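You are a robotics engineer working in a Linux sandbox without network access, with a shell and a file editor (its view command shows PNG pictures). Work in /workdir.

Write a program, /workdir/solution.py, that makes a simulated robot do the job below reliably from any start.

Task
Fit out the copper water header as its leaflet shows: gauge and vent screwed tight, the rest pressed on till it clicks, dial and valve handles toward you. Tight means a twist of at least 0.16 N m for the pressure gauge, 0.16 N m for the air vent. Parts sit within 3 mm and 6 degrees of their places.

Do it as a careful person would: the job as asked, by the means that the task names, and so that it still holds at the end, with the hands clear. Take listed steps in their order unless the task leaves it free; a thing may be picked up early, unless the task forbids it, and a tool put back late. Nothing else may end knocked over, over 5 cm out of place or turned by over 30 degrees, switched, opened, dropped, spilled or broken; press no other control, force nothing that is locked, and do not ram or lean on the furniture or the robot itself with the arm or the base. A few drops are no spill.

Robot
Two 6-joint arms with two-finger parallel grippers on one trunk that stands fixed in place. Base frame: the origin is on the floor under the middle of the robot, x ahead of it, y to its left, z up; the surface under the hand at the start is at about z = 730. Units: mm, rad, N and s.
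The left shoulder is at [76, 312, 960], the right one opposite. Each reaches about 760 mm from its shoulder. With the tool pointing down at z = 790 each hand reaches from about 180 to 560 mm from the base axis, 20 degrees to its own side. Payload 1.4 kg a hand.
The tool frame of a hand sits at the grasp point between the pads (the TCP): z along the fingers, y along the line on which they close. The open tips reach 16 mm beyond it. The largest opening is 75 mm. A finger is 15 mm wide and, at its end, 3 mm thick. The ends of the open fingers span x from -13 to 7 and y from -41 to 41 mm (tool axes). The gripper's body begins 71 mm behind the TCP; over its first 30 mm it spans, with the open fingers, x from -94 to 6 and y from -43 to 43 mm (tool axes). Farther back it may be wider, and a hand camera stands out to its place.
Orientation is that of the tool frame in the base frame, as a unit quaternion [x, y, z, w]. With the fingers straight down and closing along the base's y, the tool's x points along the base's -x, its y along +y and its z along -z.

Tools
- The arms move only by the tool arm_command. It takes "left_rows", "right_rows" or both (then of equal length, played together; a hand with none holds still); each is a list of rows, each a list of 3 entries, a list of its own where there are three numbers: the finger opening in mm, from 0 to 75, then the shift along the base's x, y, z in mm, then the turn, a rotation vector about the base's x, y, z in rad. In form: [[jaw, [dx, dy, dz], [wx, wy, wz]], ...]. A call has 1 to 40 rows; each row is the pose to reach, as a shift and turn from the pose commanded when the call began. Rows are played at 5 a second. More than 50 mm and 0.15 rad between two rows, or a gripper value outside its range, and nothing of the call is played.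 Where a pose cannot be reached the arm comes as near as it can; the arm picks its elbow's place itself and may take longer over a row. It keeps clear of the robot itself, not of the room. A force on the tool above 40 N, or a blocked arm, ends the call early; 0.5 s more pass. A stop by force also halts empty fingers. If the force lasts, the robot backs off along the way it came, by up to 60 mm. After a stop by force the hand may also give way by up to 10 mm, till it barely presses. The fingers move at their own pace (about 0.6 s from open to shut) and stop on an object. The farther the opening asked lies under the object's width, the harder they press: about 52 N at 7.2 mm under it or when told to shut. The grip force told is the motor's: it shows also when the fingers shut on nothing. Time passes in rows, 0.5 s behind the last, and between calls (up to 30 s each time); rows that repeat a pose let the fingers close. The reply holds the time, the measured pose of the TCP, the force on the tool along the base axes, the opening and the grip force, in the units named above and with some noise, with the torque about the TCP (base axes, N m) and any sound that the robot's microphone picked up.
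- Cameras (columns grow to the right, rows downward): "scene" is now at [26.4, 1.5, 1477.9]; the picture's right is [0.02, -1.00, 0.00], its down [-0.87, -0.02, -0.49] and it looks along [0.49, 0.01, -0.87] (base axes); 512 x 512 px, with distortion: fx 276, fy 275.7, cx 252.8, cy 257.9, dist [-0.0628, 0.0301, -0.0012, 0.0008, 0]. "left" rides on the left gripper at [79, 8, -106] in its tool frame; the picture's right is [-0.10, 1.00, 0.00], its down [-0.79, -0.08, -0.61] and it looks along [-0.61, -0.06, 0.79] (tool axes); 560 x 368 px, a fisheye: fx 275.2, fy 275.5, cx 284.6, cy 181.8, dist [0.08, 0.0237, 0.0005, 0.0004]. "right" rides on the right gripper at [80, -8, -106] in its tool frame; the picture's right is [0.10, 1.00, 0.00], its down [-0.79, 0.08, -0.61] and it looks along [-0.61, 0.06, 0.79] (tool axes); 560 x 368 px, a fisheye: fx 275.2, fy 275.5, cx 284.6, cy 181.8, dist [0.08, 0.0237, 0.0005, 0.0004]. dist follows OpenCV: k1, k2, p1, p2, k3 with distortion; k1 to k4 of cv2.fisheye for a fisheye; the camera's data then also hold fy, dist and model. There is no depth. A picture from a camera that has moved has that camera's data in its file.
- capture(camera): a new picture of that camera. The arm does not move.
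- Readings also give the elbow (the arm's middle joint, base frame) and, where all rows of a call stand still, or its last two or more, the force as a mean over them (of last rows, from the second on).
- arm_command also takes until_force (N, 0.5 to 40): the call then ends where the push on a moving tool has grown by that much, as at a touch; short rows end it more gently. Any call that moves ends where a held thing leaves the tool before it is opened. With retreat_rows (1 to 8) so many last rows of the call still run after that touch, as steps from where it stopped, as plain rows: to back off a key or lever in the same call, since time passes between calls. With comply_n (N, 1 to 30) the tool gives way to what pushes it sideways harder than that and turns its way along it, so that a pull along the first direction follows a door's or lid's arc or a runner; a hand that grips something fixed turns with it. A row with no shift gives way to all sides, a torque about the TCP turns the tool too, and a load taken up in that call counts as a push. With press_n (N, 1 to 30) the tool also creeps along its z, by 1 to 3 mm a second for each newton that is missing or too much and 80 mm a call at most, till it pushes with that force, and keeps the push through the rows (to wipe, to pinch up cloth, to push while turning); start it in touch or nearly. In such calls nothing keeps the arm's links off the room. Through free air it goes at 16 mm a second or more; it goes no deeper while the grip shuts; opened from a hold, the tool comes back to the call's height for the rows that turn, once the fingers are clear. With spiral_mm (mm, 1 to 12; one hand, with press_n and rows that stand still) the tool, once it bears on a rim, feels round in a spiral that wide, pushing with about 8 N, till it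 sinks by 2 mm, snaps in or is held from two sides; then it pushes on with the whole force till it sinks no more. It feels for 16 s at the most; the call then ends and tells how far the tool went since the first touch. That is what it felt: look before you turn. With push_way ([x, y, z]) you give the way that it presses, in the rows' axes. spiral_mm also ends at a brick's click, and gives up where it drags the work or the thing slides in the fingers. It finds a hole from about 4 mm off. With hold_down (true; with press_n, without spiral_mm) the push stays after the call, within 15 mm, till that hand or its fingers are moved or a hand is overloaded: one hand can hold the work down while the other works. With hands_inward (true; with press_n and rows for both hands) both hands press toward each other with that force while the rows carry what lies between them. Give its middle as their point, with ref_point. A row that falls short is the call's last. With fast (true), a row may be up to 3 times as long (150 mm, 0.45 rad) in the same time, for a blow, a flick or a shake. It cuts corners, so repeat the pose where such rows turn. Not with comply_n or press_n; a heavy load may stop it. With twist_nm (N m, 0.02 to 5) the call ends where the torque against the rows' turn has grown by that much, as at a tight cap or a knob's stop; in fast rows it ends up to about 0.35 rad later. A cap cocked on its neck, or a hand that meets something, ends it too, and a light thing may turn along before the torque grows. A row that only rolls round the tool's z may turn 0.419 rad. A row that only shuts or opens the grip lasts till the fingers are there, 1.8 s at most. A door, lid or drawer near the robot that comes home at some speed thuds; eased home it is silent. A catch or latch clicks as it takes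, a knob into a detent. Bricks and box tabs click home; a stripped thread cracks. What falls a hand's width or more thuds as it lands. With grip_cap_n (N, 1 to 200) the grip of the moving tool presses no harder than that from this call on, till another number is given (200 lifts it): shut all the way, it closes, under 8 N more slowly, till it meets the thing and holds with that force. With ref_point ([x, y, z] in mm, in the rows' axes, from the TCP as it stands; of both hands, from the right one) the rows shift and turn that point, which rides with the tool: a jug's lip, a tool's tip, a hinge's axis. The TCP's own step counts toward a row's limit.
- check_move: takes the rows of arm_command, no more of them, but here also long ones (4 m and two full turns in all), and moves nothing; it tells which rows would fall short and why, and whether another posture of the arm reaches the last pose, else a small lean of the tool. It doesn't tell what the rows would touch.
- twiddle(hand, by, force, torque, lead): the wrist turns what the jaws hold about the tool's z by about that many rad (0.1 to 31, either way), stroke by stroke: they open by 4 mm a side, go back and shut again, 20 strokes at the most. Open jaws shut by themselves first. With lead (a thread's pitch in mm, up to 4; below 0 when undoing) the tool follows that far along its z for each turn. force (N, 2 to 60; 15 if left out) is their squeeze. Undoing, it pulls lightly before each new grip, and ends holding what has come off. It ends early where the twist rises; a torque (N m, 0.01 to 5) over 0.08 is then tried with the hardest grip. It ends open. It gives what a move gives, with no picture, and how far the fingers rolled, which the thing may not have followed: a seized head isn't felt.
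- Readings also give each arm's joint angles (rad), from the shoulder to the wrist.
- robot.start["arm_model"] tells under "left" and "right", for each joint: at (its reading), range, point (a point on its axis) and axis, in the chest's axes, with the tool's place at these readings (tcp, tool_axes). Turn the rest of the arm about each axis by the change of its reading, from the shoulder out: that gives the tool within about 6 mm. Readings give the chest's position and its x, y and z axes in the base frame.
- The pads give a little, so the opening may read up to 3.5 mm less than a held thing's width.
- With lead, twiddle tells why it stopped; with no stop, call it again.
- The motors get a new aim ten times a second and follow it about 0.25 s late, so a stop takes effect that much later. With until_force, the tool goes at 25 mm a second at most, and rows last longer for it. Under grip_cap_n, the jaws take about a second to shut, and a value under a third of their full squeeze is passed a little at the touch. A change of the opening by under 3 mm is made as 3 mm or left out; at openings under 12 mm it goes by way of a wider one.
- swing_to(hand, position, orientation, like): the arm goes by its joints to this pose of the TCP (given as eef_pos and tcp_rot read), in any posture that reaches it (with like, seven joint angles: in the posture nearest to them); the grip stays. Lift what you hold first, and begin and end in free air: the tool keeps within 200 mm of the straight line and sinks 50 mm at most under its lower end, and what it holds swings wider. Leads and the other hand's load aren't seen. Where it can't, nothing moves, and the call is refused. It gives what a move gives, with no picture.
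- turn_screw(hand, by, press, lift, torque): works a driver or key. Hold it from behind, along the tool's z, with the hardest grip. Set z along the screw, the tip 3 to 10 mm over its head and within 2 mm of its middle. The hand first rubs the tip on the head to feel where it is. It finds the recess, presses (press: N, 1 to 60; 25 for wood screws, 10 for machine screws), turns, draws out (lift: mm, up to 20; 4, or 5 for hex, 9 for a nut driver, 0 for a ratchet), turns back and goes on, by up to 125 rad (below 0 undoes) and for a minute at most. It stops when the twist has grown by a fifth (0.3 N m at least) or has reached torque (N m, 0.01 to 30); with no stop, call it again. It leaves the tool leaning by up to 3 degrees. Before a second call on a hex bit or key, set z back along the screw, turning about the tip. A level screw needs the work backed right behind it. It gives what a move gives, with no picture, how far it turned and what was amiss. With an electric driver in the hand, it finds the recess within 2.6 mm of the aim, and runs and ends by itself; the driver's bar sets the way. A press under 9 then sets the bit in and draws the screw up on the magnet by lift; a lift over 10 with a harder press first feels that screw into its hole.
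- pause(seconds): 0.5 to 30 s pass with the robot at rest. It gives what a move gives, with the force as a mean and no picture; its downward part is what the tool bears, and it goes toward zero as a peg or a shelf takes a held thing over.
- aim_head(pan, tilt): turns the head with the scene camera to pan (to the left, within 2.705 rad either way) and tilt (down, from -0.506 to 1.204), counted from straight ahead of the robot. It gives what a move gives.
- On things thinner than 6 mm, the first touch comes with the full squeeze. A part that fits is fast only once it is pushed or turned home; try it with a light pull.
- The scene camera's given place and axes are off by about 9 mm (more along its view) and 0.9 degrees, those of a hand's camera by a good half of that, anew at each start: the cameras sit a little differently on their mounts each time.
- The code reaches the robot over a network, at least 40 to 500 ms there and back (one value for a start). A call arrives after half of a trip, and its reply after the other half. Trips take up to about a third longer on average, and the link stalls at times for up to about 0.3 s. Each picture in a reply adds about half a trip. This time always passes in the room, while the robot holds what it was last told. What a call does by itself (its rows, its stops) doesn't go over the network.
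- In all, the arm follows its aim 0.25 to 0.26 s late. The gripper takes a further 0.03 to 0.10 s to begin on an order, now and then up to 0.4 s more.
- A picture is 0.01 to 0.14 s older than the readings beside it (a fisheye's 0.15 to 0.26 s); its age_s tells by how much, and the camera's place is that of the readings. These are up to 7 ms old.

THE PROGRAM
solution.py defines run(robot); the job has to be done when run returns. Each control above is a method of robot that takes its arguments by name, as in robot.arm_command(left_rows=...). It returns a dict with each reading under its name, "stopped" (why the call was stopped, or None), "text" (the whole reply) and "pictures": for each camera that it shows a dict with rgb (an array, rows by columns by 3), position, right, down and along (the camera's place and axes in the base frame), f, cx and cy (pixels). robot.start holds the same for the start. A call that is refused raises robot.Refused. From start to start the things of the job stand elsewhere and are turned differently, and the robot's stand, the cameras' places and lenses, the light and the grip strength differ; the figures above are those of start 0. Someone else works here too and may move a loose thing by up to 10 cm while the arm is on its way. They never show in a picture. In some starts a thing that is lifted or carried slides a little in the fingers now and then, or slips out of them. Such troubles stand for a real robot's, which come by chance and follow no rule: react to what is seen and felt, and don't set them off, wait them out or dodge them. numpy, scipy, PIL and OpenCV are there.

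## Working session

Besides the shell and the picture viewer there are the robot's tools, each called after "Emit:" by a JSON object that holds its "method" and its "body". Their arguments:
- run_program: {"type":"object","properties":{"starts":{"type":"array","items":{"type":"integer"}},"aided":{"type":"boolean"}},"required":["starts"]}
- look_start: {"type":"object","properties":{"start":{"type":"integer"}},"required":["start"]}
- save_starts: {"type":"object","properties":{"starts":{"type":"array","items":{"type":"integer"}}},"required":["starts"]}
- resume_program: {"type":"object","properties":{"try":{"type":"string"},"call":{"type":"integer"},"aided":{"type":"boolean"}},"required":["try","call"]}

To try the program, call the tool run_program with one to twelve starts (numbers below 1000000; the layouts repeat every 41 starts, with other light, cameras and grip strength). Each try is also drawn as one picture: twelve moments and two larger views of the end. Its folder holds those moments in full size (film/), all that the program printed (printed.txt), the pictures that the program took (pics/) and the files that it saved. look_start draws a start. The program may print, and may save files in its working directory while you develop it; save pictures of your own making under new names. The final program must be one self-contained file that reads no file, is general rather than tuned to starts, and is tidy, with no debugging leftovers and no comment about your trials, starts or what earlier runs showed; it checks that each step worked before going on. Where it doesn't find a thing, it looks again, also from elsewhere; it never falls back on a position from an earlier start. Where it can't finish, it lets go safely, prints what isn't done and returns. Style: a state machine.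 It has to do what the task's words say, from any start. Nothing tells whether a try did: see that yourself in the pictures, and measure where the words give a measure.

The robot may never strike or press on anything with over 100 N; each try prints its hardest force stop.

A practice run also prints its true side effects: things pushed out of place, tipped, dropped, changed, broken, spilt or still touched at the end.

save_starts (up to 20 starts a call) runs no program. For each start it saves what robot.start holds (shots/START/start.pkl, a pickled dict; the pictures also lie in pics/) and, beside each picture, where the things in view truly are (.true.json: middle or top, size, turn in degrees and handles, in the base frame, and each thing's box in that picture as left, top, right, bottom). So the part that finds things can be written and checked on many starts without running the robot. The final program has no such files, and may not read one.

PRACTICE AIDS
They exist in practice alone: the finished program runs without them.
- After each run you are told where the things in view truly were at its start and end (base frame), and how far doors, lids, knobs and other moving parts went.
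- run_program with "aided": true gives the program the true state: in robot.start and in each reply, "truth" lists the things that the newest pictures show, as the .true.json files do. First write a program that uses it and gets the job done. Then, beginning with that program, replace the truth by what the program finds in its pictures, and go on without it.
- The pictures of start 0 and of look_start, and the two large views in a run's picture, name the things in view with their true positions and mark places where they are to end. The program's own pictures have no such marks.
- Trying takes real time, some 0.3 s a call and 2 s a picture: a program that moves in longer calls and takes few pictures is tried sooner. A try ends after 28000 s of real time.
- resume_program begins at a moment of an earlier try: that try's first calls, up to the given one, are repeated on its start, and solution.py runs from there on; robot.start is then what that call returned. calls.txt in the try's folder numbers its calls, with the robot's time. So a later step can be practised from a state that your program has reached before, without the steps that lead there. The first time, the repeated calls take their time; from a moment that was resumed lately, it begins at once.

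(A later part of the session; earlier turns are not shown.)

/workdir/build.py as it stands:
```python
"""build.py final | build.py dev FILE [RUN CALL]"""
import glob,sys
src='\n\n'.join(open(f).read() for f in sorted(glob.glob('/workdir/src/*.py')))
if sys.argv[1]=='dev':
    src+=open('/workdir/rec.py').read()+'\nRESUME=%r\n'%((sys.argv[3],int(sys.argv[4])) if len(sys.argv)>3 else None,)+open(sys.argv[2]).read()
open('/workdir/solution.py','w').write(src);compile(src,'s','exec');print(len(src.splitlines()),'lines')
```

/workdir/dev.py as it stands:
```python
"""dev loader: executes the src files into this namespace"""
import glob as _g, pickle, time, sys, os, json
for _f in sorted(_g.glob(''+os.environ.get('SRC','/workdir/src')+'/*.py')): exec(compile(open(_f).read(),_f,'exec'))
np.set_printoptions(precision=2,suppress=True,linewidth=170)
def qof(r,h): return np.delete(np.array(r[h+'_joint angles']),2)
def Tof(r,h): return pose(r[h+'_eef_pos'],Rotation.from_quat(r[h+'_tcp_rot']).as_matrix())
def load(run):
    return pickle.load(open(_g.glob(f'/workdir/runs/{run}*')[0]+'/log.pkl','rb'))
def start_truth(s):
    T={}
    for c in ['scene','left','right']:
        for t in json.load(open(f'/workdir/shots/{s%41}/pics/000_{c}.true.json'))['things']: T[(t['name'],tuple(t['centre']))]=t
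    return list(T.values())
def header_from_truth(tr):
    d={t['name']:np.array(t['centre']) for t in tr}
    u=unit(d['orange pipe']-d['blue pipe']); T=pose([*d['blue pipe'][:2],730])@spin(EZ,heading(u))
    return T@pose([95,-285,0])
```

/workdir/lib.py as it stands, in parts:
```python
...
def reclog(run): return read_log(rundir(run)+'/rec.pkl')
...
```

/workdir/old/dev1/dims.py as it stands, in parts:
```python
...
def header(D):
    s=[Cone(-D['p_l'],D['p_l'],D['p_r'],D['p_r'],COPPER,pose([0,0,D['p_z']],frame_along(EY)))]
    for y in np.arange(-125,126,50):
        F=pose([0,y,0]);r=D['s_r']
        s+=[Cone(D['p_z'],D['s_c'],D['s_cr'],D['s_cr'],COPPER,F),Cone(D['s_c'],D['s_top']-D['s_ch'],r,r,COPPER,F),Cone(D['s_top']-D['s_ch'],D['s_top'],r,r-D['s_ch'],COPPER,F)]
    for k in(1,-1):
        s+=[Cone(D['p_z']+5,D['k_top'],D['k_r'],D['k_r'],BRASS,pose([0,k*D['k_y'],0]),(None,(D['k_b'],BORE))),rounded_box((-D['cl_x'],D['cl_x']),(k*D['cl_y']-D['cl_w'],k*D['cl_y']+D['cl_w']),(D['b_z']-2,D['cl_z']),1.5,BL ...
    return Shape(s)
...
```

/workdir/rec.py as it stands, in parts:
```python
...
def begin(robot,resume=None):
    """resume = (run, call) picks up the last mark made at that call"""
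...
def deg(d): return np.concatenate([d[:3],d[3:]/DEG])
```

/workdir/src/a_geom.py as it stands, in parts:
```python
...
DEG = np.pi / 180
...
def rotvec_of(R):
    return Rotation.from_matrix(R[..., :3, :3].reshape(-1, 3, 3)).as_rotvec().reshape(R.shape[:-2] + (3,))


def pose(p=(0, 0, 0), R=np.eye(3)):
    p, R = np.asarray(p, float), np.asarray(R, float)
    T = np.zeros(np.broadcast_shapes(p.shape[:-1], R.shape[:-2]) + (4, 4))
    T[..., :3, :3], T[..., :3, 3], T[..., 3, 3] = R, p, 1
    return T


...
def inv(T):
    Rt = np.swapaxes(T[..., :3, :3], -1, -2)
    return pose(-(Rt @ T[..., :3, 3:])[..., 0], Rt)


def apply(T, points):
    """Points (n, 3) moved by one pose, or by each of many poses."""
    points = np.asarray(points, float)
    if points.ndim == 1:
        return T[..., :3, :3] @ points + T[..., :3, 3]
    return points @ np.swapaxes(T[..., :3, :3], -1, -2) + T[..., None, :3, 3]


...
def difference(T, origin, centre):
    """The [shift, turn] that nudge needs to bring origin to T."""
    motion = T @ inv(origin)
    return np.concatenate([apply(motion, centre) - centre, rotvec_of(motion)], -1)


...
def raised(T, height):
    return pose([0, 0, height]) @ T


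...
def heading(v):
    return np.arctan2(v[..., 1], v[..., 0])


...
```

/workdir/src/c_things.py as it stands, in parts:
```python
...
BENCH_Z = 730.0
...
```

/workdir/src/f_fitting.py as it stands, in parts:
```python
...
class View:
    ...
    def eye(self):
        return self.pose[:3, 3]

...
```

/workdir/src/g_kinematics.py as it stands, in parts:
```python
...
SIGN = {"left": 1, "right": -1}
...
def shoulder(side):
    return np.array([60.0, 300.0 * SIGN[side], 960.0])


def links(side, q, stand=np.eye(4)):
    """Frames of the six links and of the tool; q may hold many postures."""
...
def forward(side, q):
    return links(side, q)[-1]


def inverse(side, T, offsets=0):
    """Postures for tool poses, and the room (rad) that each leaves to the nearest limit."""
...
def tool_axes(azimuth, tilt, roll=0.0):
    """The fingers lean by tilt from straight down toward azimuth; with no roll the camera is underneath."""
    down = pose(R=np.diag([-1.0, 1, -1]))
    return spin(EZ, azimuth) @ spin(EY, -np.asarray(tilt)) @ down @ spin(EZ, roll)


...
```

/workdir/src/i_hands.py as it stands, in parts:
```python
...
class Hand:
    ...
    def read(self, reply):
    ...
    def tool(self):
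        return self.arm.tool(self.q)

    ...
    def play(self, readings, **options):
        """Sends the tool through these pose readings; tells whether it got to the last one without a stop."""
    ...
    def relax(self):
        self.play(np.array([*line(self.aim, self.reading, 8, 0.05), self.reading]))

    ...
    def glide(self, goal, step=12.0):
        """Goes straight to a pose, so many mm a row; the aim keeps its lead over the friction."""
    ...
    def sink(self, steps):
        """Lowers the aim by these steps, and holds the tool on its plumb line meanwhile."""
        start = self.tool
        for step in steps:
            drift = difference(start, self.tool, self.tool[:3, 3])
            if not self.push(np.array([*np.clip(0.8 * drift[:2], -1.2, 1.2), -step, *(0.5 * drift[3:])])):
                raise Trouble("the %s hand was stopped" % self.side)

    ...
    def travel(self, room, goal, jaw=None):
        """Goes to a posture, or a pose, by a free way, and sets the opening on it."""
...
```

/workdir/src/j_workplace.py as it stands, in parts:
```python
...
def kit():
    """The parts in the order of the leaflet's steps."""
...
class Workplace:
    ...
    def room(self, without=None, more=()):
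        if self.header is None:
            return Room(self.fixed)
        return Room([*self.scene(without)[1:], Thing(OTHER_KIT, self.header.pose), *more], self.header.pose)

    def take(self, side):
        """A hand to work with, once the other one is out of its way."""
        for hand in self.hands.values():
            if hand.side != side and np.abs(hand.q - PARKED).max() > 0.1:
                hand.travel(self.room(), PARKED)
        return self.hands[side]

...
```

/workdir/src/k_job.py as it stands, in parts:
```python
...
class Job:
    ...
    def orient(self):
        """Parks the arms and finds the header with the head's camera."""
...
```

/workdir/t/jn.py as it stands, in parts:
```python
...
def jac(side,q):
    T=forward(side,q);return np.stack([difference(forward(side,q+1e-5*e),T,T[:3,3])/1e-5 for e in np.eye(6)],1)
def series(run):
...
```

```bash
cd /workdir && cat > t/jk.py <<'E'
from jn import *
for run in sys.argv[1:]:
  S=series(run)
  for side in SIGN:
    D=[d for d in S if d['s']==side];seg=np.cumsum([d['stopped'] for d in D]);best=np.bincount(seg).argmax();D=[d for d,g in zip(D,seg) if g==best and not d['stopped']]
    if len(D)<80: continue
    A=[];b=[]
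    for d in D:
        J=jac(side,d['q']);F=links(side,d['q']);lag=J@(d['q']-d['qc']);T=F[-1]
        lever=[np.linalg.norm((T[:3,3]-F[i][:3,3])[:2])/500 for i in(1,2,3)]
        Rc=np.eye(6);Rc[3:,3:]=T[:3,:3]
        A.append(np.hstack([J*d['tau'],Rc,J[:,1:4]*lever,J])*np.r_[1,1,1,200,200,200][:,None]);b.append(lag*np.r_[1,1,1,200,200,200])
    A=np.vstack(A);b=np.concatenate(b)
    for cols in (list(range(12)),list(range(15)),list(range(21))):
        w=np.ones(len(b))
        for _ in range(5): x=np.linalg.lstsq(A[:,cols]*w[:,None],b*w,rcond=None)[0];r=A[:,cols]@x-b;w=1/np.sqrt(1+(r/1.5)**2)
        print(run,side,len(D),'mrad/Nm',x[:6]*1000,'c',deg(x[6:12]),(x[12:]*1000).round(0),'res',np.median(np.abs(r.reshape(-1,6)),0))
E
./py t/jk.py 035_start3 035_start21 035_start29
```

```text
035_start3 left 587 mrad/Nm [-1.55  3.59 -1.57  0.61 13.2  11.67] c [-0.    1.28 -1.03  0.05 -0.07  0.01] [] res [0.54 0.77 0.84 0.62 0.64 0.45]
035_start3 left 587 mrad/Nm [-1.6   3.58 -1.51  0.58 13.42 11.63] c [ 0.2   1.17 -0.91  0.05 -0.08  0.02] [-1.  3. -6.] res [0.57 0.77 0.86 0.62 0.63 0.45]
035_start3 left 587 mrad/Nm [-1.51  3.56 -1.45  0.44 12.81 11.63] c [ 0.09  1.41 -0.73 -0.04 -0.06 -0.12] [-3.  7. -6. -0.  3. -3.  0. -2. -3.] res [0.56 0.72 0.86 0.61 0.6  0.45]
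035_start3 right 267 mrad/Nm [ 0.02  3.38 -2.69  4.58  3.98  4.11] c [-0.7   0.18 -0.3   0.11 -0.04 -0.03] [] res [0.63 0.4  0.49 0.41 0.52 0.51]
035_start3 right 267 mrad/Nm [-0.08  3.37 -2.7   4.61  4.45  4.28] c [-0.36  0.27 -0.34  0.1  -0.06 -0.03] [-1.  3.  1.] res [0.63 0.41 0.51 0.4  0.53 0.52]
035_start3 right 267 mrad/Nm [-0.14  3.37 -2.67  4.45  4.49  5.19] c [-0.47 -0.35 -0.22  0.11 -0.07  0.08] [-5.  8. -2.  2.  4. -4.  1.  0. -0.] res [0.55 0.43 0.52 0.41 0.53 0.52]
035_start21 right 355 mrad/Nm [-0.85  2.07 -0.7   0.99  5.16  8.24] c [ 0.25  0.1  -0.34  0.03  0.03 -0.03] [] res [0.41 0.5  0.46 0.39 0.4  0.59]
035_start21 right 355 mrad/Nm [-0.75  1.88 -0.59  0.61  5.43  7.76] c [ 0.49 -0.06  0.03  0.01  0.02 -0.03] [  0.   4. -17.] res [0.42 0.48 0.48 0.41 0.39 0.6 ]
035_start21 right 355 mrad/Nm [-0.8   1.94 -0.69  0.83  5.52  8.6 ] c [ 0.44 -0.16 -1.23  0.02  0.01 -0.02] [  5.  -2. -22.   0.  -5.  -0.   6.  -0.   0.] res [0.39 0.49 0.46 0.41 0.39 0.6 ]
035_start29 left 243 mrad/Nm [-0.97  1.34 -1.29  0.91  3.93  3.43] c [-0.06 -0.26 -0.28  0.04 -0.01  0.02] [] res [0.52 0.41 0.56 0.51 0.58 0.46]
035_start29 left 243 mrad/Nm [-1.02  1.25 -1.15  0.75  4.32  3.45] c [ 0.03 -0.29 -0.25  0.05 -0.    0.02] [-1.  2. -7.] res [0.5  0.43 0.56 0.54 0.57 0.47]
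035_start29 left 243 mrad/Nm [-1.06  1.25 -1.18  0.71  4.62  3.26] c [-0.12 -0.31 -0.08  0.04 -0.01  0.24] [-3.  9. -8. -0.  4. -5.  0. -0.  3.] res [0.53 0.43 0.57 0.56 0.56 0.47]
035_start29 right 242 mrad/Nm [-1.11  3.49 -3.13  4.    6.4   7.59] c [-0.41 -0.2  -0.41  0.04  0.02  0.01] [] res [0.55 0.45 0.48 0.37 0.57 0.47]
035_start29 right 242 mrad/Nm [-1.26  3.51 -3.05  3.92  7.41  7.67] c [-0.03 -0.13  0.51  0.03 -0.03  0.  ] [  1.   5. -20.] res [0.53 0.42 0.5  0.36 0.5  0.46]
035_start29 right 242 mrad/Nm [-1.25  3.51 -3.05  3.68  7.14  7.67] c [-0.15 -0.45  1.02  0.03 -0.04  0.17] [ -5.  17. -16.   1.   7.  -7.  -1.   0.  -2.] res [0.44 0.41 0.51 0.37 0.5  0.47]
```

```bash
cd /workdir && cat > t/jk2.py <<'E'
from jn import *
for run in sys.argv[1:]:
  S=series(run);eps=[];cur=None
  for d in S:
    if d['state']=='PRESS' and d['jaw']==0 and not d['stopped']:
        if cur is None: cur=[];eps.append(cur)
        cur.append(d)
    else: cur=None
  for side in SIGN:
    X=[];Y=[]
    for ep in eps:
        if ep[0]['s']!=side or len(ep)<5: continue
        x=np.array([d['q']-d['qc'] for d in ep]);y=np.array([d['tau'] for d in ep]);X.append(x-x.mean(0));Y.append(y-y.mean(0))
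    if not X: continue
    X=np.vstack(X);Y=np.vstack(Y)
    print(run,side,len(X),'K',((X*Y).sum(0)/(X*X).sum(0)).round(0),'corr',(X*Y).sum(0)/np.sqrt((X*X).sum(0)*(Y*Y).sum(0)),'sd lag',(X.std(0)*1000).round(0))
E
./py t/jk2.py 034_start30 035_start3 035_start21 035_start29 035_start0 035_start10 035_start26; cat lab2?.txt | grep -v skip
```

```text
034_start30 right 24 K [ 43. 371. 170.   9.  13.  10.] corr [0.16 0.84 0.73 0.26 0.51 0.65] sd lag [ 1.  5.  5. 11.  3.  2.]
035_start3 left 77 K [ 79. 394. 212.   8.   9.   6.] corr [0.32 0.95 0.74 0.64 0.52 0.27] sd lag [ 2.  9.  7. 35.  6.  2.]
035_start3 right 44 K [-20. 387. 172.  19.   3.   5.] corr [-0.09  0.93  0.73  0.48  0.05  0.16] sd lag [ 1.  6.  6. 11.  1.  2.]
035_start21 right 76 K [-33. 282. 269.   9.   7.   6.] corr [-0.3   0.92  0.79  0.29  0.13  0.37] sd lag [2. 5. 4. 9. 2. 3.]
035_start29 left 37 K [299. 418. 191.   3.  11.   6.] corr [0.75 0.97 0.7  0.12 0.75 0.48] sd lag [ 1. 10.  8. 16.  7.  3.]
035_start29 right 67 K [184. 376. 245.  10.  10.  11.] corr [0.52 0.95 0.75 0.21 0.53 0.53] sd lag [ 1.  8.  5. 10.  5.  3.]
035_start0 left 78 K [ 13. 393. 252.   5.  21.  11.] corr [0.04 0.97 0.76 0.09 0.53 0.56] sd lag [ 1. 10.  6.  9.  3.  2.]
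035_start0 right 61 K [-12. 404. 354. -26.  15.  10.] corr [-0.03  0.96  0.85 -0.54  0.34  0.32] sd lag [ 1.  9.  5. 11.  2.  2.]
035_start10 left 37 K [-16. 378. 195.  18.   6.  13.] corr [-0.04  0.97  0.56  0.31  0.16  0.21] sd lag [ 1. 11.  6. 10.  2.  1.]
035_start10 right 45 K [-15. 369. 281.  -1.  11.  14.] corr [-0.06  0.96  0.71 -0.03  0.19  0.54] sd lag [ 1.  9.  5. 12.  2.  2.]
035_start26 left 47 K [170. 354. 217.  13.  20.  12.] corr [0.59 0.98 0.67 0.39 0.77 0.82] sd lag [ 2. 10.  5. 12.  5.  4.]
035_start26 right 37 K [ -7. 366. 140.  -6.  18.   7.] corr [-0.03  0.91  0.48 -0.13  0.28  0.22] sd lag [ 1.  7.  6. 11.  1.  2.]
```

```bash
cd /workdir; cat lab2?.txt | grep -v skip; ls data | wc -l; cat > t/jk3.py <<'E'
from jn import *
S=series(sys.argv[1]);p=None
for d in S:
    if int(sys.argv[2])<=d['n']<=int(sys.argv[3]):
        if p: print(d['n'],d['rows'],'cmd',((d['qc']-p['qc'])*1000).round(0).astype(int),'went',((d['qj']-p['qj'])*1000).round(0).astype(int),'lag',((d['qj']-d['qc'])*1000).round(0).astype(int))
        p=d
E
./py t/jk3.py 035_start3 870 907
```

```text
034_start30 165 of 179 bad 0 220s
035_start1 177 of 305 bad 0 263s
035_start10 180 of 273 bad 0 251s
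1258
871 3 cmd [  0  -3 -19  22   0   0] went [-2 -5 -7 12 -2  0] lag [ -3  -6  24 -18  -3   1]
873 2 cmd [  0  17 -53  38  -1   1] went [  0   5 -42  28   2   0] lag [ -2 -18  36 -28   0   0]
874 2 cmd [ -1  11 -13  14  -4   0] went [ 0  9 -5  9 -2  0] lag [ -1 -20  44 -33   2   0]
875 2 cmd [ 1  2 -4  2 -1  1] went [ -1   7 -17  14 -10  -1] lag [ -3 -15  31 -21  -6  -2]
876 2 cmd [  2  -8  19 -15   9   2] went [  1  -5  21 -16  10   1] lag [ -5 -12  33 -21  -5  -4]
878 2 cmd [  1  21 -55  51  -1   3] went [  2  17 -51  42   0   0] lag [ -4 -16  38 -30  -4  -6]
879 2 cmd [ 0  3 -1  8  0  3] went [0 2 5 8 0 0] lag [ -4 -17  44 -31  -5  -9]
880 2 cmd [  0   4 -11   3   0   2] went [  0  12 -31  16   0   4] lag [ -4  -9  24 -18  -4  -7]
881 2 cmd [  1 -12  27 -16   1  -1] went [ 2 -7 23 -9  0  5] lag [ -4  -4  19 -11  -5  -1]
883 2 cmd [  3 -22  43 -53   5  -1] went [  3 -21  36 -45   6  -2] lag [-3 -3 12 -3 -4 -2]
884 2 cmd [-3 -2  6 -4 -2  0] went [ -3  -7  19 -19  -2   0] lag [ -4  -7  25 -18  -5  -2]
886 2 cmd [  0   1  14 -15   0   0] went [ 1  4  0 -7  2  0] lag [ -3  -5  11 -10  -3  -2]
887 2 cmd [  0  -2  17 -14  -1   0] went [  0  -6  28 -26  -2   0] lag [ -2  -9  22 -22  -4  -2]
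888 2 cmd [ 0  3  8 -6  0  0] went [  0   9 -12   5   2   0] lag [ -2  -3   2 -11  -2  -2]
890 2 cmd [ -1  -5   5 -12  -1  -1] went [  0  -5  11 -14  -2   0] lag [ -1  -3   8 -13  -3  -1]
891 3 cmd [  0  -3 -19  22   0   0] went [ -1   0 -11  23   0   0] lag [ -2  -1  16 -11  -3  -1]
893 2 cmd [ -1   0 -27  48  -2   0] went [  0  -5 -19  38   0   0] lag [ -1  -6  24 -22  -1  -1]
894 2 cmd [ -2   7 -13  15  -2  -1] went [ -2   7 -23  23   0   0] lag [ -1  -6  14 -14   1   1]
895 2 cmd [-1  1  7 -5 -3 -3] went [-2  0 13 -4 -5 -3] lag [ -2  -6  20 -13   0   0]
896 2 cmd [ 1 -1  1 -6  2  0] went [ 0  0 -7  2  0 -2] lag [-3 -5 12 -5 -2 -2]
897 2 cmd [ 2  0  2 -4  3  3] went [ 2  0  1 -2  0  2] lag [-3 -5 10 -4 -4 -3]
899 2 cmd [  0   1  14 -15   0   0] went [  0   0  18 -14   0   0] lag [-3 -7 15 -3 -4 -3]
900 2 cmd [  0   2  13 -17   0  -1] went [  0   0  19 -33   0   0] lag [ -3  -9  21 -19  -4  -2]
901 2 cmd [ 1 -1 14 -7  1  0] went [ -2   0  14 -14  -2   0] lag [ -5  -8  21 -26  -7  -2]
903 2 cmd [  0   2  13 -15   0   0] went [  2   1   9 -10   2   0] lag [ -3  -9  18 -21  -5  -2]
904 2 cmd [  0   2  12 -14   0   0] went [  0   4  10 -13   0   0] lag [ -3  -7  15 -20  -5  -2]
905 2 cmd [  0   2  12 -14   0   0] went [ -2   5   9 -12   0   0] lag [ -5  -5  12 -17  -5  -2]
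906 2 cmd [  0   3  11 -14   0   0] went [  0   0  10 -12  -2   0] lag [ -5  -7  11 -15  -7  -2]
907 2 cmd [  0   3  11 -14   0   0] went [  0   0  11 -16   2   0] lag [ -5 -10  11 -17  -5  -2]
```

```bash
cd /workdir && cat > t/x5.py <<'E'
def run(robot):
    J=begin(robot);W=J.world;J.orient();h=W.take('right');room=W.room()
    p=apply(W.header.pose,[-120,-200,70]);az=heading(p-shoulder('right'));T=pose(p)@tool_axes(az,35*DEG)
    h.travel(room,T,0)
    def sh(tag): print(tag,(h.reading[:3,3]-h.aim[:3,3]).round(1),(rotvec_of(h.reading@inv(h.aim))*1000).round(0),h.force)
    for i in range(5): h.play(np.array([h.aim]*2));sh('same')
    for i in range(3): h.read(W.robot.pause(seconds=.5));sh('pause')
    for i in range(6): h.play(np.array([pose([1,0,0])@h.aim]*2));sh('x+1')
    for i in range(4): h.play(np.array([pose([-1,0,0])@h.aim]*2));sh('x-1')
    for i in range(5): h.play(np.array([pose([0,0,-2])@h.aim]*5));sh('z-2 n5')
    for i in range(5): h.play(np.array([pose([0,0,2])@h.aim]*2));sh('z+2')
    for i in range(4):
        A=pose([0,0,3*(-1)**i])@h.aim;q=inverse('right',A)[0]
        h.play(np.array([*forward('right',q+np.outer([1,-.8,.6,-.45,.3,-.2,.1,0],[.003,.003,.004,.02,.02,.02])),A]));sh('wig')
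    h.glide(raised(h.tool,BENCH_Z+30-h.tool[2,3]))
    for i in range(12):
        h.sink([3])
        if h.force[2]>6: break
    print('touch',h.reading[:3,3],h.force)
    C=1/np.array([380,380,250,11,11,11.])
    for i in range(7):
        q=h.q;Tq=forward('right',q);Jm=np.stack([difference(forward('right',q+1e-5*e),Tq,apply(Tq,[0,0,14]))/1e-5 for e in np.eye(6)],1)
        qa=inverse('right',h.aim)[0]+C*(Jm[2]*-3/1000)
        ok=h.play(np.array([forward('right',qa)]*2));print('ff',ok,h.reading[:3,3].round(1),(h.aim[:3,3]-h.reading[:3,3]).round(1),((qa-h.q)*1000).round(0),h.force,h.moment)
    h.relax();h.glide(raised(h.tool,40))
E
./py build.py dev t/x5.py; cat lab2?.txt | grep -v skip
```

```text
2727 lines
034_start30 165 of 179 bad 0 220s
035_start1 177 of 305 bad 0 263s
035_start10 180 of 273 bad 0 251s
```

Emit:
{"method": "run_program", "body": {"starts": [30], "aided": true}}

```text
start 30: the program crashed; ended at 17 s after 4 calls; force stops 0; side effects: none; picture: runs/036_start30/film.png
truly, at the start (base frame, mm): red valve middle [294.0, 123.0, 741.0], turned -156.0 degrees; red pipe middle [415.0, 215.0, 781.0], turned 90.0 degrees; blue valve middle [522.0, -61.0, 741.0], turned 4.0 degrees; blue pipe middle [315.0, 215.0, 781.0], turned 90.0 degrees; white valve middle [511.0, -193.0, 741.0], turned -126.0 degrees; white pipe middle [365.0, 215.0, 781.0], turned 90.0 degrees; orange valve middle [305.0, -81.0, 741.0], turned 72.0 degrees; orange pipe middle [465.0, 215.0, 781.0], turned 90.0 degrees; stop cap middle [501.0, 38.0, 745.0], turned 157.0 degrees; stop cap middle [303.0, -293.0, 745.0], turned -104.0 degrees; pressure gauge middle [274.0, -171.0, 741.0], turned -58.0 degrees; air vent middle [327.0, -231.0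, 746.0], turned 177.0 degrees; thumb nut middle [305.0, 335.0, 737.0], turned 90.0 degrees; thumb nut middle [375.0, 335.0, 737.0], turned 90.0 degrees; red crank middle [485.0, 328.0, 745.0], turned -90.0 degrees
truly, at the end (base frame, mm): red valve middle [294.0, 123.0, 741.0], turned -156.0 degrees; red pipe middle [415.0, 215.0, 781.0], turned 90.0 degrees; blue valve middle [522.0, -61.0, 741.0], turned 4.0 degrees; blue pipe middle [315.0, 215.0, 781.0], turned 90.0 degrees; white valve middle [511.0, -193.0, 741.0], turned -126.0 degrees; white pipe middle [365.0, 215.0, 781.0], turned 90.0 degrees; orange valve middle [305.0, -81.0, 741.0], turned 72.0 degrees; orange pipe middle [465.0, 215.0, 781.0], turned 90.0 degrees; stop cap middle [501.0, 38.0, 745.0], turned 157.0 degrees; stop cap middle [303.0, -293.0, 745.0], turned -104.0 degrees; pressure gauge middle [274.0, -171.0, 741.0], turned -58.0 degrees; air vent middle [327.0, -231.0, 746.0], turned 177.0 degrees; clear cover middle [270.0, 508.0, 746.0], turned -90.0 degrees
Traceback (most recent call last):
  File "solution.py", line 2706, in run
    h.travel(room,T,0)
    ~~~~~~~~^^^^^^^^^^
  File "solution.py", line 1332, in travel
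    raise Trouble("no free way was found for the %s arm" % self.side)
<run_path>.Trouble: no free way was found for the right arm
```

```bash
cd /workdir && sed -i 's/\[-120,-200,70\]/[-150,40,75]/' t/x5.py && ./py build.py dev t/x5.py; cat lab2?.txt | grep -v skip; ps aux | grep lab2 | head -3
```

```text
2727 lines
034_start30 165 of 179 bad 0 220s
035_start0 271 of 364 bad 1 375s
035_start1 177 of 305 bad 0 263s
035_start10 180 of 273 bad 0 251s
agent     6795  0.0  0.0   4320  2680 ?        S    20:30   0:00 grep lab2
```

Emit:
{"method": "run_program", "body": {"starts": [30], "aided": true}}

```text
start 30: the program ran to its end; ended at 84 s after 52 calls; force stops 0; side effects: none; picture: runs/037_start30/film.png
truly, at the start (base frame, mm): red valve middle [294.0, 123.0, 741.0], turned -156.0 degrees; red pipe middle [415.0, 215.0, 781.0], turned 90.0 degrees; blue valve middle [522.0, -61.0, 741.0], turned 4.0 degrees; blue pipe middle [315.0, 215.0, 781.0], turned 90.0 degrees; white valve middle [511.0, -193.0, 741.0], turned -126.0 degrees; white pipe middle [365.0, 215.0, 781.0], turned 90.0 degrees; orange valve middle [305.0, -81.0, 741.0], turned 72.0 degrees; orange pipe middle [465.0, 215.0, 781.0], turned 90.0 degrees; stop cap middle [501.0, 38.0, 745.0], turned 157.0 degrees; stop cap middle [303.0, -293.0, 745.0], turned -104.0 degrees; pressure gauge middle [274.0, -171.0, 741.0], turned -58.0 degrees; air vent middle [327.0, -231.0, 746.0], turned 177.0 degrees; thumb nut middle [305.0, 335.0, 737.0], turned 90.0 degrees; thumb nut middle [375.0, 335.0, 737.0], turned 90.0 degrees; red crank middle [485.0, 328.0, 745.0], turned -90.0 degrees
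truly, at the end (base frame, mm): red valve middle [294.0, 123.0, 741.0], turned -156.0 degrees; red pipe middle [415.0, 215.0, 781.0], turned 90.0 degrees; blue valve middle [522.0, -61.0, 741.0], turned 4.0 degrees; blue pipe middle [315.0, 215.0, 781.0], turned 90.0 degrees; white valve middle [511.0, -193.0, 741.0], turned -126.0 degrees; white pipe middle [365.0, 215.0, 781.0], turned 90.0 degrees; orange valve middle [305.0, -81.0, 741.0], turned 72.0 degrees; orange pipe middle [465.0, 215.0, 781.0], turned 90.0 degrees; stop cap middle [501.0, 38.0, 745.0], turned 157.0 degrees; stop cap middle [303.0, -293.0, 745.0], turned -104.0 degrees; pressure gauge middle [274.0, -171.0, 741.0], turned -58.0 degrees; air vent middle [327.0, -231.0, 746.0], turned 177.0 degrees; clear cover middle [270.0, 508.0, 746.0], turned -90.0 degrees; thumb nut middle [305.0, 335.0, 737.0], turned 90.0 degrees; thumb nut middle [375.0, 335.0, 737.0], turned 90.0 degrees; red crank middle [485.0, 328.0, 745.0], turned -90.0 degrees
same [-1.8  0.7  2.9] [-0.  4. -4.] [-0.1 -0.1  1.4]
same [-1.9  0.7  2.9] [-0.  4. -4.] [ 0.  -0.4  1.2]
same [-1.9  0.7  2.9] [-0.  4. -4.] [-0.6  0.1  1.2]
same [-1.9  0.6  2.8] [-0.  4. -4.] [-0.2 -0.4  0.7]
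same [-1.9  0.6  2.8] [-0.  4. -4.] [0.2 0.2 0.2]
pause [-1.9  0.6  2.8] [-0.  4. -4.] [-0.3  0.   1.5]
pause [-1.9  0.6  2.7] [-0.  4. -4.] [-0.7  0.7  1. ]
pause [-2.   0.6  2.7] [-0.  4. -4.] [ 0.  -0.4  0.9]
x+1 [-1.8  0.2  1.5] [-4.  4. -5.] [-0.8 -0.2  1.6]
x+1 [-1.2  0.5  0.7] [-3.  3. -2.] [-0.7 -1.   1.5]
x+1 [-1.9  0.5  0.3] [-4.  4. -4.] [-1.3 -0.7  1.3]
x+1 [-0.3  1.1  1.1] [-1.  2. -3.] [-1.8  0.   0.1]
x+1 [-0.3  0.7  0.2] [-1.  2. -5.] [-1.4 -0.4  1.5]
x+1 [-0.6  0.2  0.6] [-2.  2. -3.] [-1.3 -1.6  1.3]
x-1 [-0.4  0.8  0.4] [-2.  2. -0.] [ 0.1 -1.4 -0.1]
x-1 [0.1 0.4 0.2] [-2.  2. -0.] [ 1.8  0.4 -1.4]
x-1 [0.6 0.3 0.6] [0. 0. 2.] [ 0.5  1.5 -1.2]
x-1 [ 0.7 -1.2  0.3] [-2.  2.  2.] [ 1.7  1.  -1.4]
z-2 n5 [ 0.4 -0.6  0.5] [-2.  3. -0.] [ 0.1 -0.4  0.6]
z-2 n5 [ 0.6 -1.1  0.8] [-2.  3. -0.] [-0.8 -0.7  0.8]
z-2 n5 [-0.3 -0.9 -0.2] [-2.  3.  2.] [-0.1  0.4  1.1]
z-2 n5 [-0.8 -0.7 -0.2] [-4.  4.  0.] [ 0.2 -0.5  0.7]
z-2 n5 [-0.6 -0.8  0. ] [-2.  3.  0.] [-0.2  0.5  1.9]
z+2 [-0.5 -0.8 -0.4] [-0.  4.  0.] [ 1.   0.5 -1.9]
z+2 [-0.3 -0.3 -0.1] [0. 1. 0.] [ 1.   0.  -2.1]
z+2 [-1.   0.2 -0.1] [-1.  3.  1.] [ 0.1  0.5 -1.7]
z+2 [-0.7  0.6 -0.6] [0. 3. 1.] [ 0.1 -0.5 -2.1]
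z+2 [-0.3  0.3 -0.9] [-2.  3.  0.] [ 0.3  0.8 -1.6]
wig [-0.1  0.1 -0.4] [ 2. -1. -2.] [ 0.6 -0.1  0. ]
wig [ 0.2 -0.2 -1. ] [-3.  0.  2.] [-0.8  1.8 -0.4]
wig [ 0.4 -0.2 -0.9] [ 1. -2. -2.] [ 0.3  0.5 -1.2]
wig [-0.2 -0.8 -0.7] [-3.  0. -2.] [-0.6  1.  -1.3]
touch [267.  -19.5 750.4] [-4.8 -6.5 14.6]
ff True [266.7 -20.1 749.7] [-4.7 -5.  -5.3] [ 3. 10.  2. 16.  1.  1.] [-5.1 -5.3 17.8] [-0.11  0.03 -0.02]
ff True [265.4 -19.8 749.6] [ -8.4 -12.2  -9.3] [-1. 13.  6. 42.  1.  0.] [-3.6 -4.2 18.1] [-0.04  0.05  0.02]
ff True [265.9 -20.7 749.3] [-14.  -18.2 -12.7] [ 1. 15.  8. 70. -1.  0.] [-2.5 -2.7 18.5] [-0.02 -0.03 -0.04]
ff False [265.6 -20.8 749.2] [0. 0. 0.] [ -1.  18.   8. 104.  -3.   1.] [-2.2 -2.9 21. ] [-0.05  0.04  0.01]
ff False [265.6 -20.7 749.2] [0. 0. 0.] [-0.  2.  4. 27. -0. -0.] [-2.7 -2.5 20.5] [-0.09  0.01  0.  ]
ff False [265.6 -20.7 749.2] [0. 0. 0.] [ 0.  3.  3. 29. -0.  0.] [-2.4 -2.7 20.1] [-0.05  0.03  0.  ]
ff False [265.6 -20.7 749.2] [0. 0. 0.] [ 0.  3.  3. 29. -0.  0.] [-1.8 -3.9 20.6] [-0.1   0.01  0.02]
```

```bash
cd /workdir && cat > t/q.py <<'E'
from lib import *
L=reclog('037')
for e in L:
    if e.get('call')=='arm_command' and e['n']>=41: r=e['reply'];print(e['n'],r['time_s'],np.array(e['args']['right_rows'][-1][1]).round(1),r['right_eef_pos'],r['right_force'],r['right_joint angles'],r['stopped'])
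for run in ['035_start26','035_start29','035_start23','035_start0','035_start10','035_start3']:
  for e in reclog(run):
    if e.get('call')=='arm_command' and e['reply']['stopped'] and 'twist' not in e['reply']['stopped']: print(run,e['n'],e['reply']['stopped'][:150])
E
./py t/q.py | cut -c1-330
```

```text
41 72.2 [ 0. -0. -3.] [266.8, -19.4, 754.2] [-0.6, -0.6, 2.3] [0.935, 0.431, 0.0, 2.468, -0.365, 1.569, -0.005] None
42 73.2 [ 0.  0. -3.] [266.6, -18.9, 752.3] [0.0, -1.0, 1.6] [0.937, 0.438, 0.0, 2.468, -0.375, 1.569, -0.005] None
43 74.3 [ 0.  0. -3.] [267.0, -19.5, 750.4] [-4.8, -6.5, 14.6] [0.935, 0.447, 0.0, 2.47, -0.382, 1.569, -0.005] None
44 75.3 [-5.  -6.8 -4.3] [266.7, -20.1, 749.7] [-5.1, -5.3, 17.8] [0.934, 0.447, 0.0, 2.47, -0.38, 1.567, -0.005] None
45 76.4 [-5.  -6.9 -4. ] [265.4, -19.8, 749.6] [-3.6, -4.2, 18.1] [0.937, 0.449, 0.0, 2.47, -0.379, 1.567, -0.005] None
46 77.5 [-5.1 -6.9 -3.7] [265.9, -20.7, 749.3] [-2.5, -2.7, 18.5] [0.935, 0.449, 0.0, 2.47, -0.377, 1.569, -0.005] None
47 78.3 [-5.1 -6.9 -3.4] [265.6, -20.8, 749.2] [-2.2, -2.9, 21.0] [0.937, 0.449, 0.0, 2.47, -0.379, 1.571, -0.005] None
48 79.2 [-5.  -6.7 -4.2] [265.6, -20.7, 749.2] [-2.7, -2.5, 20.5] [0.937, 0.449, 0.0, 2.471, -0.379, 1.571, -0.005] None
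49 80.0 [-4.9 -6.7 -4.2] [265.6, -20.7, 749.2] [-2.4, -2.7, 20.1] [0.937, 0.449, 0.0, 2.471, -0.379, 1.571, -0.005] None
50 80.9 [-4.9 -6.7 -4.2] [265.6, -20.7, 749.2] [-1.8, -3.9, 20.6] [0.937, 0.449, 0.0, 2.471, -0.379, 1.571, -0.005] None
51 81.9 [0. 0. 0.] [265.6, -20.7, 749.2] [-2.1, -1.7, 20.1] [0.937, 0.449, 0.0, 2.471, -0.379, 1.571, -0.005] None
52 83.6 [ 0. -0. 40.] [251.5, -38.7, 774.3] [-0.3, 0.5, -2.0] [0.939, 0.309, 0.0, 2.452, -0.12, 1.571, -0.005] None
035_start26 865 stopped in row 2 (left hand): the force on the tool passed its limit at 40 N (the readings are from after the stop); the commanded pose is now the mea
035_start29 566 stopped in row 4 (right hand): the held thing left the tool; the commanded pose is now the measured one
035_start29 590 stopped in row 18 (right hand): the held thing left the tool; the commanded pose is now the measured one
035_start29 704 stopped in row 20 (left hand): the held thing left the tool; the commanded pose is now the measured one
035_start29 920 stopped in row 2 (right hand): the force on the tool passed its limit at 43 N (the readings are from after the stop); the commanded pose is now the me
035_start29 1082 stopped in row 4 (right hand): the force on the tool passed its limit at 43 N (the readings are from after the stop); the commanded pose is now the me
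035_start23 237 stopped in row 3 (left hand): the force on the tool passed its limit at 42 N (the readings are from after the stop); the commanded pose is now the mea
035_start0 745 stopped in row 10 (right hand): the held thing left the tool; the commanded pose is now the measured one
035_start10 886 stopped in row 13 (right hand): the held thing left the tool; the commanded pose is now the measured one
035_start3 545 stopped in row 5 (right hand): the held thing left the tool; the commanded pose is now the measured one
```

```bash
cd /workdir && cat > t/q.py <<'E'
from lib import *
L=reclog('037')
for e in L:
    if e.get('call')=='arm_command' and e['n'] in(47,48): r=e['reply'];print(e['n'],{k:v for k,v in r.items() if 'reach' in k})
for run in ['034','035_start1','035_start21','035_start26','035_start29','035_start23','035_start0','035_start10','035_start3']:
  for e in reclog(run):
    if e.get('call')=='arm_command':
        d={k:str(v)[:230] for k,v in e['reply'].items() if 'reach' in k}
        if d: print(run,e['n'],len(list(e['args'].values())[0]),d)
E
./py t/q.py | cut -c1-600; cat lab2?.txt | grep -v skip
```

```text
47 {'right hand out of reach, approached as far as the arm can': "row 1 (row 1: the arm would meet the robot's body; short by 7.0 mm and 0.017 rad)"}
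48 {'right hand out of reach, approached as far as the arm can': "row 1 (row 1: the arm would meet the robot's body; short by 9.0 mm and 0.035 rad)"}
034_start30 165 of 179 bad 0 220s
035_start0 271 of 364 bad 1 375s
035_start1 177 of 305 bad 0 263s
035_start10 180 of 273 bad 0 251s
```

```bash
cd /workdir && cat > t/slip.py <<'E'
"""all carries: grasp, drift and slips"""
from lib import *
P=kit()
for run in sys.argv[1:]:
  L=reclog(run);cur=None;out=[]
  for e in L:
    if 'mark' in e: j=e['job'];state=e['mark']
    if 'mark' in e and state=='PICK': cur=dict(n=e['n'],name=P[j['part'][1]].name,w=j['width'],plain=j['plain'],g=[],slip=None,ws=[],gf=0);out.append(cur)
    if not cur: continue
    if e.get('call')=='arm_command':
        s='left' if 'left_rows' in e['args'] else 'right';r=e['reply']
        if e['args'][s+'_rows'][-1][0]==0 and state in('PICK','CARRY','PUT_DOWN','SET_ON'):
            cur['ws'].append(r[s+'_grip_width']);cur['gf']=r[s+'_grasp_force']
            if (r[s+'_grip_width']<6 or 'left the tool' in (r['stopped'] or '')) and not cur['slip']: cur['slip']=(e['n'],state,(r['stopped'] or '')[11:18],len(e['args'][s+'_rows']))
    if 'view' in e:
        h=e['world']['hands'][e['side']]
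        if h['part'] is not None: cur['g'].append(h['rest']['grasp']);cur.setdefault('taken',h['rest']['taken'])
  for c in out:
    if c['slip'] or 'all' in os.environ.get('M',''):
        G=c.get('taken');s=''
        if G is not None: s='tcp %s z %s'%(G[:3,3].round(0),G[:3,2].round(1))+' drift '+str([(round(np.linalg.norm((inv(G)@g)[:3,3])),round(np.linalg.norm(rotvec_of(inv(G)@g))/DEG)) for g in c['g'][:5]])
        print(run,c['n'],c['name'],c['w'],'plain' if c['plain'] else 'make',c['ws'][:3],c['gf'],c['slip'],s)
  print(run,len(out),'picks; 64:',sum(c['w']==64 for c in out),'makeshift',sum(not c['plain'] for c in out))
E
./py t/slip.py 034 035_start0 035_start1 035_start10 035_start21 035_start23 035_start26 035_start29 035_start3 | cut -c1-230
```

```text
034 23 picks; 64: 0 makeshift 0
035_start0 735 blue valve 64 make [63.8, 63.8, 0.0] 40.0 (745, 'CARRY', 'row 10 ', 23) tcp [ 1.  9. 32.] z [-0.3 -0.9  0. ] drift [(2, 6)]
035_start0 1499 orange valve 26 plain [0.0] 39.8 (1505, 'PICK', '', 2) 
035_start0 1508 orange valve 26 plain [0.0] 40.6 (1514, 'PICK', '', 2) 
035_start0 1517 orange valve 26 plain [0.0] 39.7 (1526, 'PICK', '', 2) 
035_start0 1529 orange valve 26 plain [0.0] 40.0 (1536, 'PICK', '', 2) 
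035_start0 1539 orange valve 26 plain [0.0] 40.2 (1548, 'PICK', '', 2) 
035_start0 38 picks; 64: 2 makeshift 5
035_start1 25 pressure gauge 47.8 make [46.4, 46.4, 46.4] 40.9 (43, 'PUT_DOWN', 'row 1 (', 3) tcp [-8. -5. 56.] z [ 0.7  0.5 -0.5] drift [(1, 1), (0, 0), (1, 1), (0, 0)]
035_start1 26 picks; 64: 0 makeshift 1
035_start10 855 orange pipe 15.5 plain [14.9, 14.4, 14.4] 35.9 (886, 'CARRY', 'row 13 ', 13) tcp [-4.  0. 70.] z [ 0.5 -0.  -0.9] drift [(0, 0), (0, 0), (0, 0), (0, 0), (0, 0)]
035_start10 20 picks; 64: 0 makeshift 3
035_start21 442 orange valve 26 plain [25.0, 25.0, 0.0] 45.0 (454, 'CARRY', 'row 20 ', 24) tcp [-3.  8.  4.] z [ 0.4 -0.9  0.3] drift [(1, 1)]
035_start21 664 red valve 26 plain [24.8, 0.0] 45.3 (675, 'PICK', 'row 5 (', 5) 
035_start21 25 picks; 64: 1 makeshift 2
035_start23 14 picks; 64: 0 makeshift 5
035_start26 22 picks; 64: 0 makeshift 1
035_start29 554 white valve 26 plain [25.0, 25.0, 0.0] 40.4 (566, 'CARRY', 'row 4 (', 17) tcp [ 1.  2. 67.] z [-0.1 -0.4 -0.9] drift [(0, 2)]
035_start29 574 white valve 26 plain [25.0, 25.0, 0.0] 40.6 (590, 'CARRY', 'row 18 ', 21) tcp [-8.  0. 61.] z [ 0.9 -0.  -0.5] drift [(1, 1)]
035_start29 691 blue valve 26 plain [25.0, 25.0, 0.0] 40.5 (704, 'CARRY', 'row 20 ', 25) tcp [-3.  7. 66.] z [ 0.2 -0.6 -0.8] drift [(0, 0)]
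035_start29 37 picks; 64: 0 makeshift 1
035_start3 536 white valve 26 plain [25.2, 0.0] 42.0 (545, 'PICK', 'row 5 (', 5) 
035_start3 30 picks; 64: 0 makeshift 2
```

```bash
cd /workdir && cat t/sim.py; head -12 sim0.txt | cut -c1-260;  cat lab2?.txt | grep -v skip
```

```text
"""kinematic dry run: sim.py 'starts' flip [v]"""
from lib import *
VERB=len(sys.argv)>3
def true_pose(t,flip):
    k=t['name'].split()[-1];P=part_poses(t)
    if t['tilt']==0: return P[0]
    c=np.array(t['centre']);kd=kind_of(k)
    if k=='valve':
        T=min(P,key=lambda T:abs(T[2,0]+.38));return T@pose([0,0,64])@spin(EX,np.pi) if flip else T
    if t['tilt']==90: return pose([*c[:2],730])@spin(EZ,heading(P[-1][:3,2])+np.pi*flip)@kd.rests[1]
    def worst(T):
        p=apply(T,kd.shape.surface(4)[0]);return -abs(np.minimum(ROOM.gaps(p,0.),p[:,2]-730).min())
    return max(P,key=worst)
class Sim:
    Refused=RuntimeError
    def __init__(s,st):
        s.start=pickle.load(open(f'/workdir/shots/{st}/start.pkl','rb'));s.T={h:forward(h,qof(s.start,h)) for h in SIGN};s.w={h:75. for h in SIGN};s.n=0;s.rows=0;s.low=99;s.q={}
    def arm_command(s,**k):
        side='left' if 'left_rows' in k else 'right';rows=k[side+'_rows'];s.n+=1;s.rows+=len(rows);T0=s.T[side];J=s.J;hand=J.world.hands[side]
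        R=np.array([r[1]+r[2] for r in rows]);Ts=nudge(R[:,:3],R[:,3:],T0[:3,3])@T0
        d=np.array([difference(b,a,a[:3,3]) for a,b in zip([T0,*Ts],Ts)]);assert np.linalg.norm(d[:,:3],axis=1).max()<50 and np.linalg.norm(d[:,3:],axis=1).max()<.15
        q,ok=inverse(side,Ts)
        if ok.min()<-.01: print('   UNREACHABLE',s.state,ok.min())
        if body_gap(side,q,rows[0][0]).min()<-1: print('   BODY',s.state,body_gap(side,q,rows[0][0]).min())
        if J.world.header and s.state not in('PRESS',):
            g=J.world.room(J.part if s.state=='SCREW' else None).clearance(hand.arm,q,s.w[side] if hand.part else max(rows[0][0],1) if rows[0][0] else s.w[side]).min()
            if g<-1 and rows[0][0]>0: print('   GAP %.1f'%g,s.state,J.part.name,sys._getframe(3).f_code.co_name)
        s.T[side]=T=Ts[-1];r={'stopped':None};jaw=rows[0][0];s.w[side]=jaw if jaw>0 else (J.width-1 if s.state!='SCREW' else 30);mz=0
        if s.state=='PRESS' and hand.part and (T@inv(hand.grasp))[2,3]<J.world.place(hand.part)[2,3]+1:
            r['heard']='snap';T=raised(T,J.world.place(hand.part)[2,3]-(T@inv(hand.grasp))[2,3])
        if s.state=='PUT_DOWN' and hand.part: T=raised(T,max(0,J.goal[2,3]-(T@inv(hand.grasp))[2,3]))
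        if s.state=='SCREW' and J.part.turned>8*np.pi-2.6*DEG and jaw==0: mz=.6
        qq=inverse(side,T)[0]
        r.update({side+'_joint angles':np.insert(qq,2,0),side+'_eef_pos':T[:3,3],side+'_grip_width':s.w[side],side+'_force':[0,0,0],side+'_moment':[0,0,mz]});return r
class V: eye=np.zeros(3)
def look(W,hand,target=None,strained=False):
    W.robot.pics+=1
    if hand.part: hand.part.pose=hand.tool@inv(hand.grasp);hand.sure=1
    return V
Workplace.look=look;Job.inspect=lambda J:State.FINISH
def seek(J): print('   SEEK',J.part.name);J.part.searches=9;return State.CHOOSE
Job.seek=seek
for st in eval(sys.argv[1]):
    tr=start_truth(st);H=header_from_truth(tr);R=Sim(st);R.pics=0;J=R.J=Job(R);W=J.world;t0=time.time();R.state='ORIENT'
    for hand in sorted(W.hands.values(),key=lambda h:h.q[0]): hand.travel(W.room(),PARKED,OPEN)
    W.header,W.leaflet=Thing(HEADER,H,FIRM),Thing(LEAFLET,leaf(st,H));W.fixed+=[W.header,Thing(TIMBER,H),W.leaflet];ROOM=W.room()
    for t in tr:
        if is_part(t):
            p=[p for p in W.parts if t['name'] in p.name and p.pose is None][0];p.pose=true_pose(t,int(sys.argv[2]));p.spread=spread_of(1,DEG)
    nv=len(W.sweep());state=State.CHOOSE;msg='';last=None
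    while state is not State.DONE:
        R.state=state.name;t1=time.time();new=J.step(state)
        if VERB: print(state.name,J.part.name,'%.1fs'%(time.time()-t1))
        if new is State.PICK:
            if J.part is not last: msg+=' '+J.part.name[0]+J.part.name.split()[-1][0]+':';last=J.part
            msg+=J.plan[0][0].upper()+'e'*J.route.errand+'m'*(not J.plain)+'s'*bool(J.plan[2]<jaw_for(J.width))
        if new is State.PUT_DOWN: msg+='^' if J.goal[2,2]>.99 else '_' if abs(J.goal[2,2])<.01 else '?'
        if new is State.SET_ON: msg+='%d'%(angle_between(J.hand.grasp[:3,2],-EZ)/DEG)
        state=new
    print(st,msg,'| views',nv,'calls',R.n,'pics',R.pics,'%.0fs'%(time.time()-t0),flush=True)
The header is fitted out.
0  pg:L_L^L15 av:L^R22 oc:R37 ic:R30 ov:Lm_R^R22 wv:Rm_R^R30 rv:Lem_ bv:R_R^L29 rv:R^L29 op:L45 wp:L37 bp:L30 rp:L30 | views 10 calls 519 pics 191 67s
The header is fitted out.
1  pg:Rms^L37 av:R_R^R22 oc:R22 ic:R37 ov:L^R30 wv:L^R30 rv:R^R37 bv:Rm_R^R37 op:L^R30 wp:R45 bp:R45 rp:L45 | views 10 calls 524 pics 187 52s
The header is fitted out.
2  pg:R^L22 av:R^R15 oc:L45 ic:R15 ov:R^R15 wv:R_R^R22 bv:R_R^L15 rv:R^R22 op:L37 wp:R30 bp:R30 rp:L22 | views 10 calls 495 pics 173 55s
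The header is fitted out.
3  pg:Rm_R^R45 av:Rms_R^R22 oc:R22 ic:R30 ov:R^R15 wv:R_R^R15 bv:R^R22 rv:R_L^L29 op:L45 wp:L37 bp:L30 rp:L30 | views 10 calls 499 pics 185 54s
   SEEK inner stop cap
Not done: inner stop cap.
4  pg:Lm^L22 av:L^R30 oc:R37 rv:Re^ ov:R_L^R37 wv:L^L37 bv:L^L30 rv:L30 op:L45 wp:L45 bp:L37 rp:L37 | views 10 calls 480 pics 167 29s
The header is fitted out.
034_start30 165 of 179 bad 0 220s
035_start0 271 of 364 bad 1 375s
035_start21 181 of 215 bad 0 237s
035_start1 177 of 305 bad 0 263s
035_start10 180 of 273 bad 0 251s
035_start29 222 of 258 bad 2 293s
```

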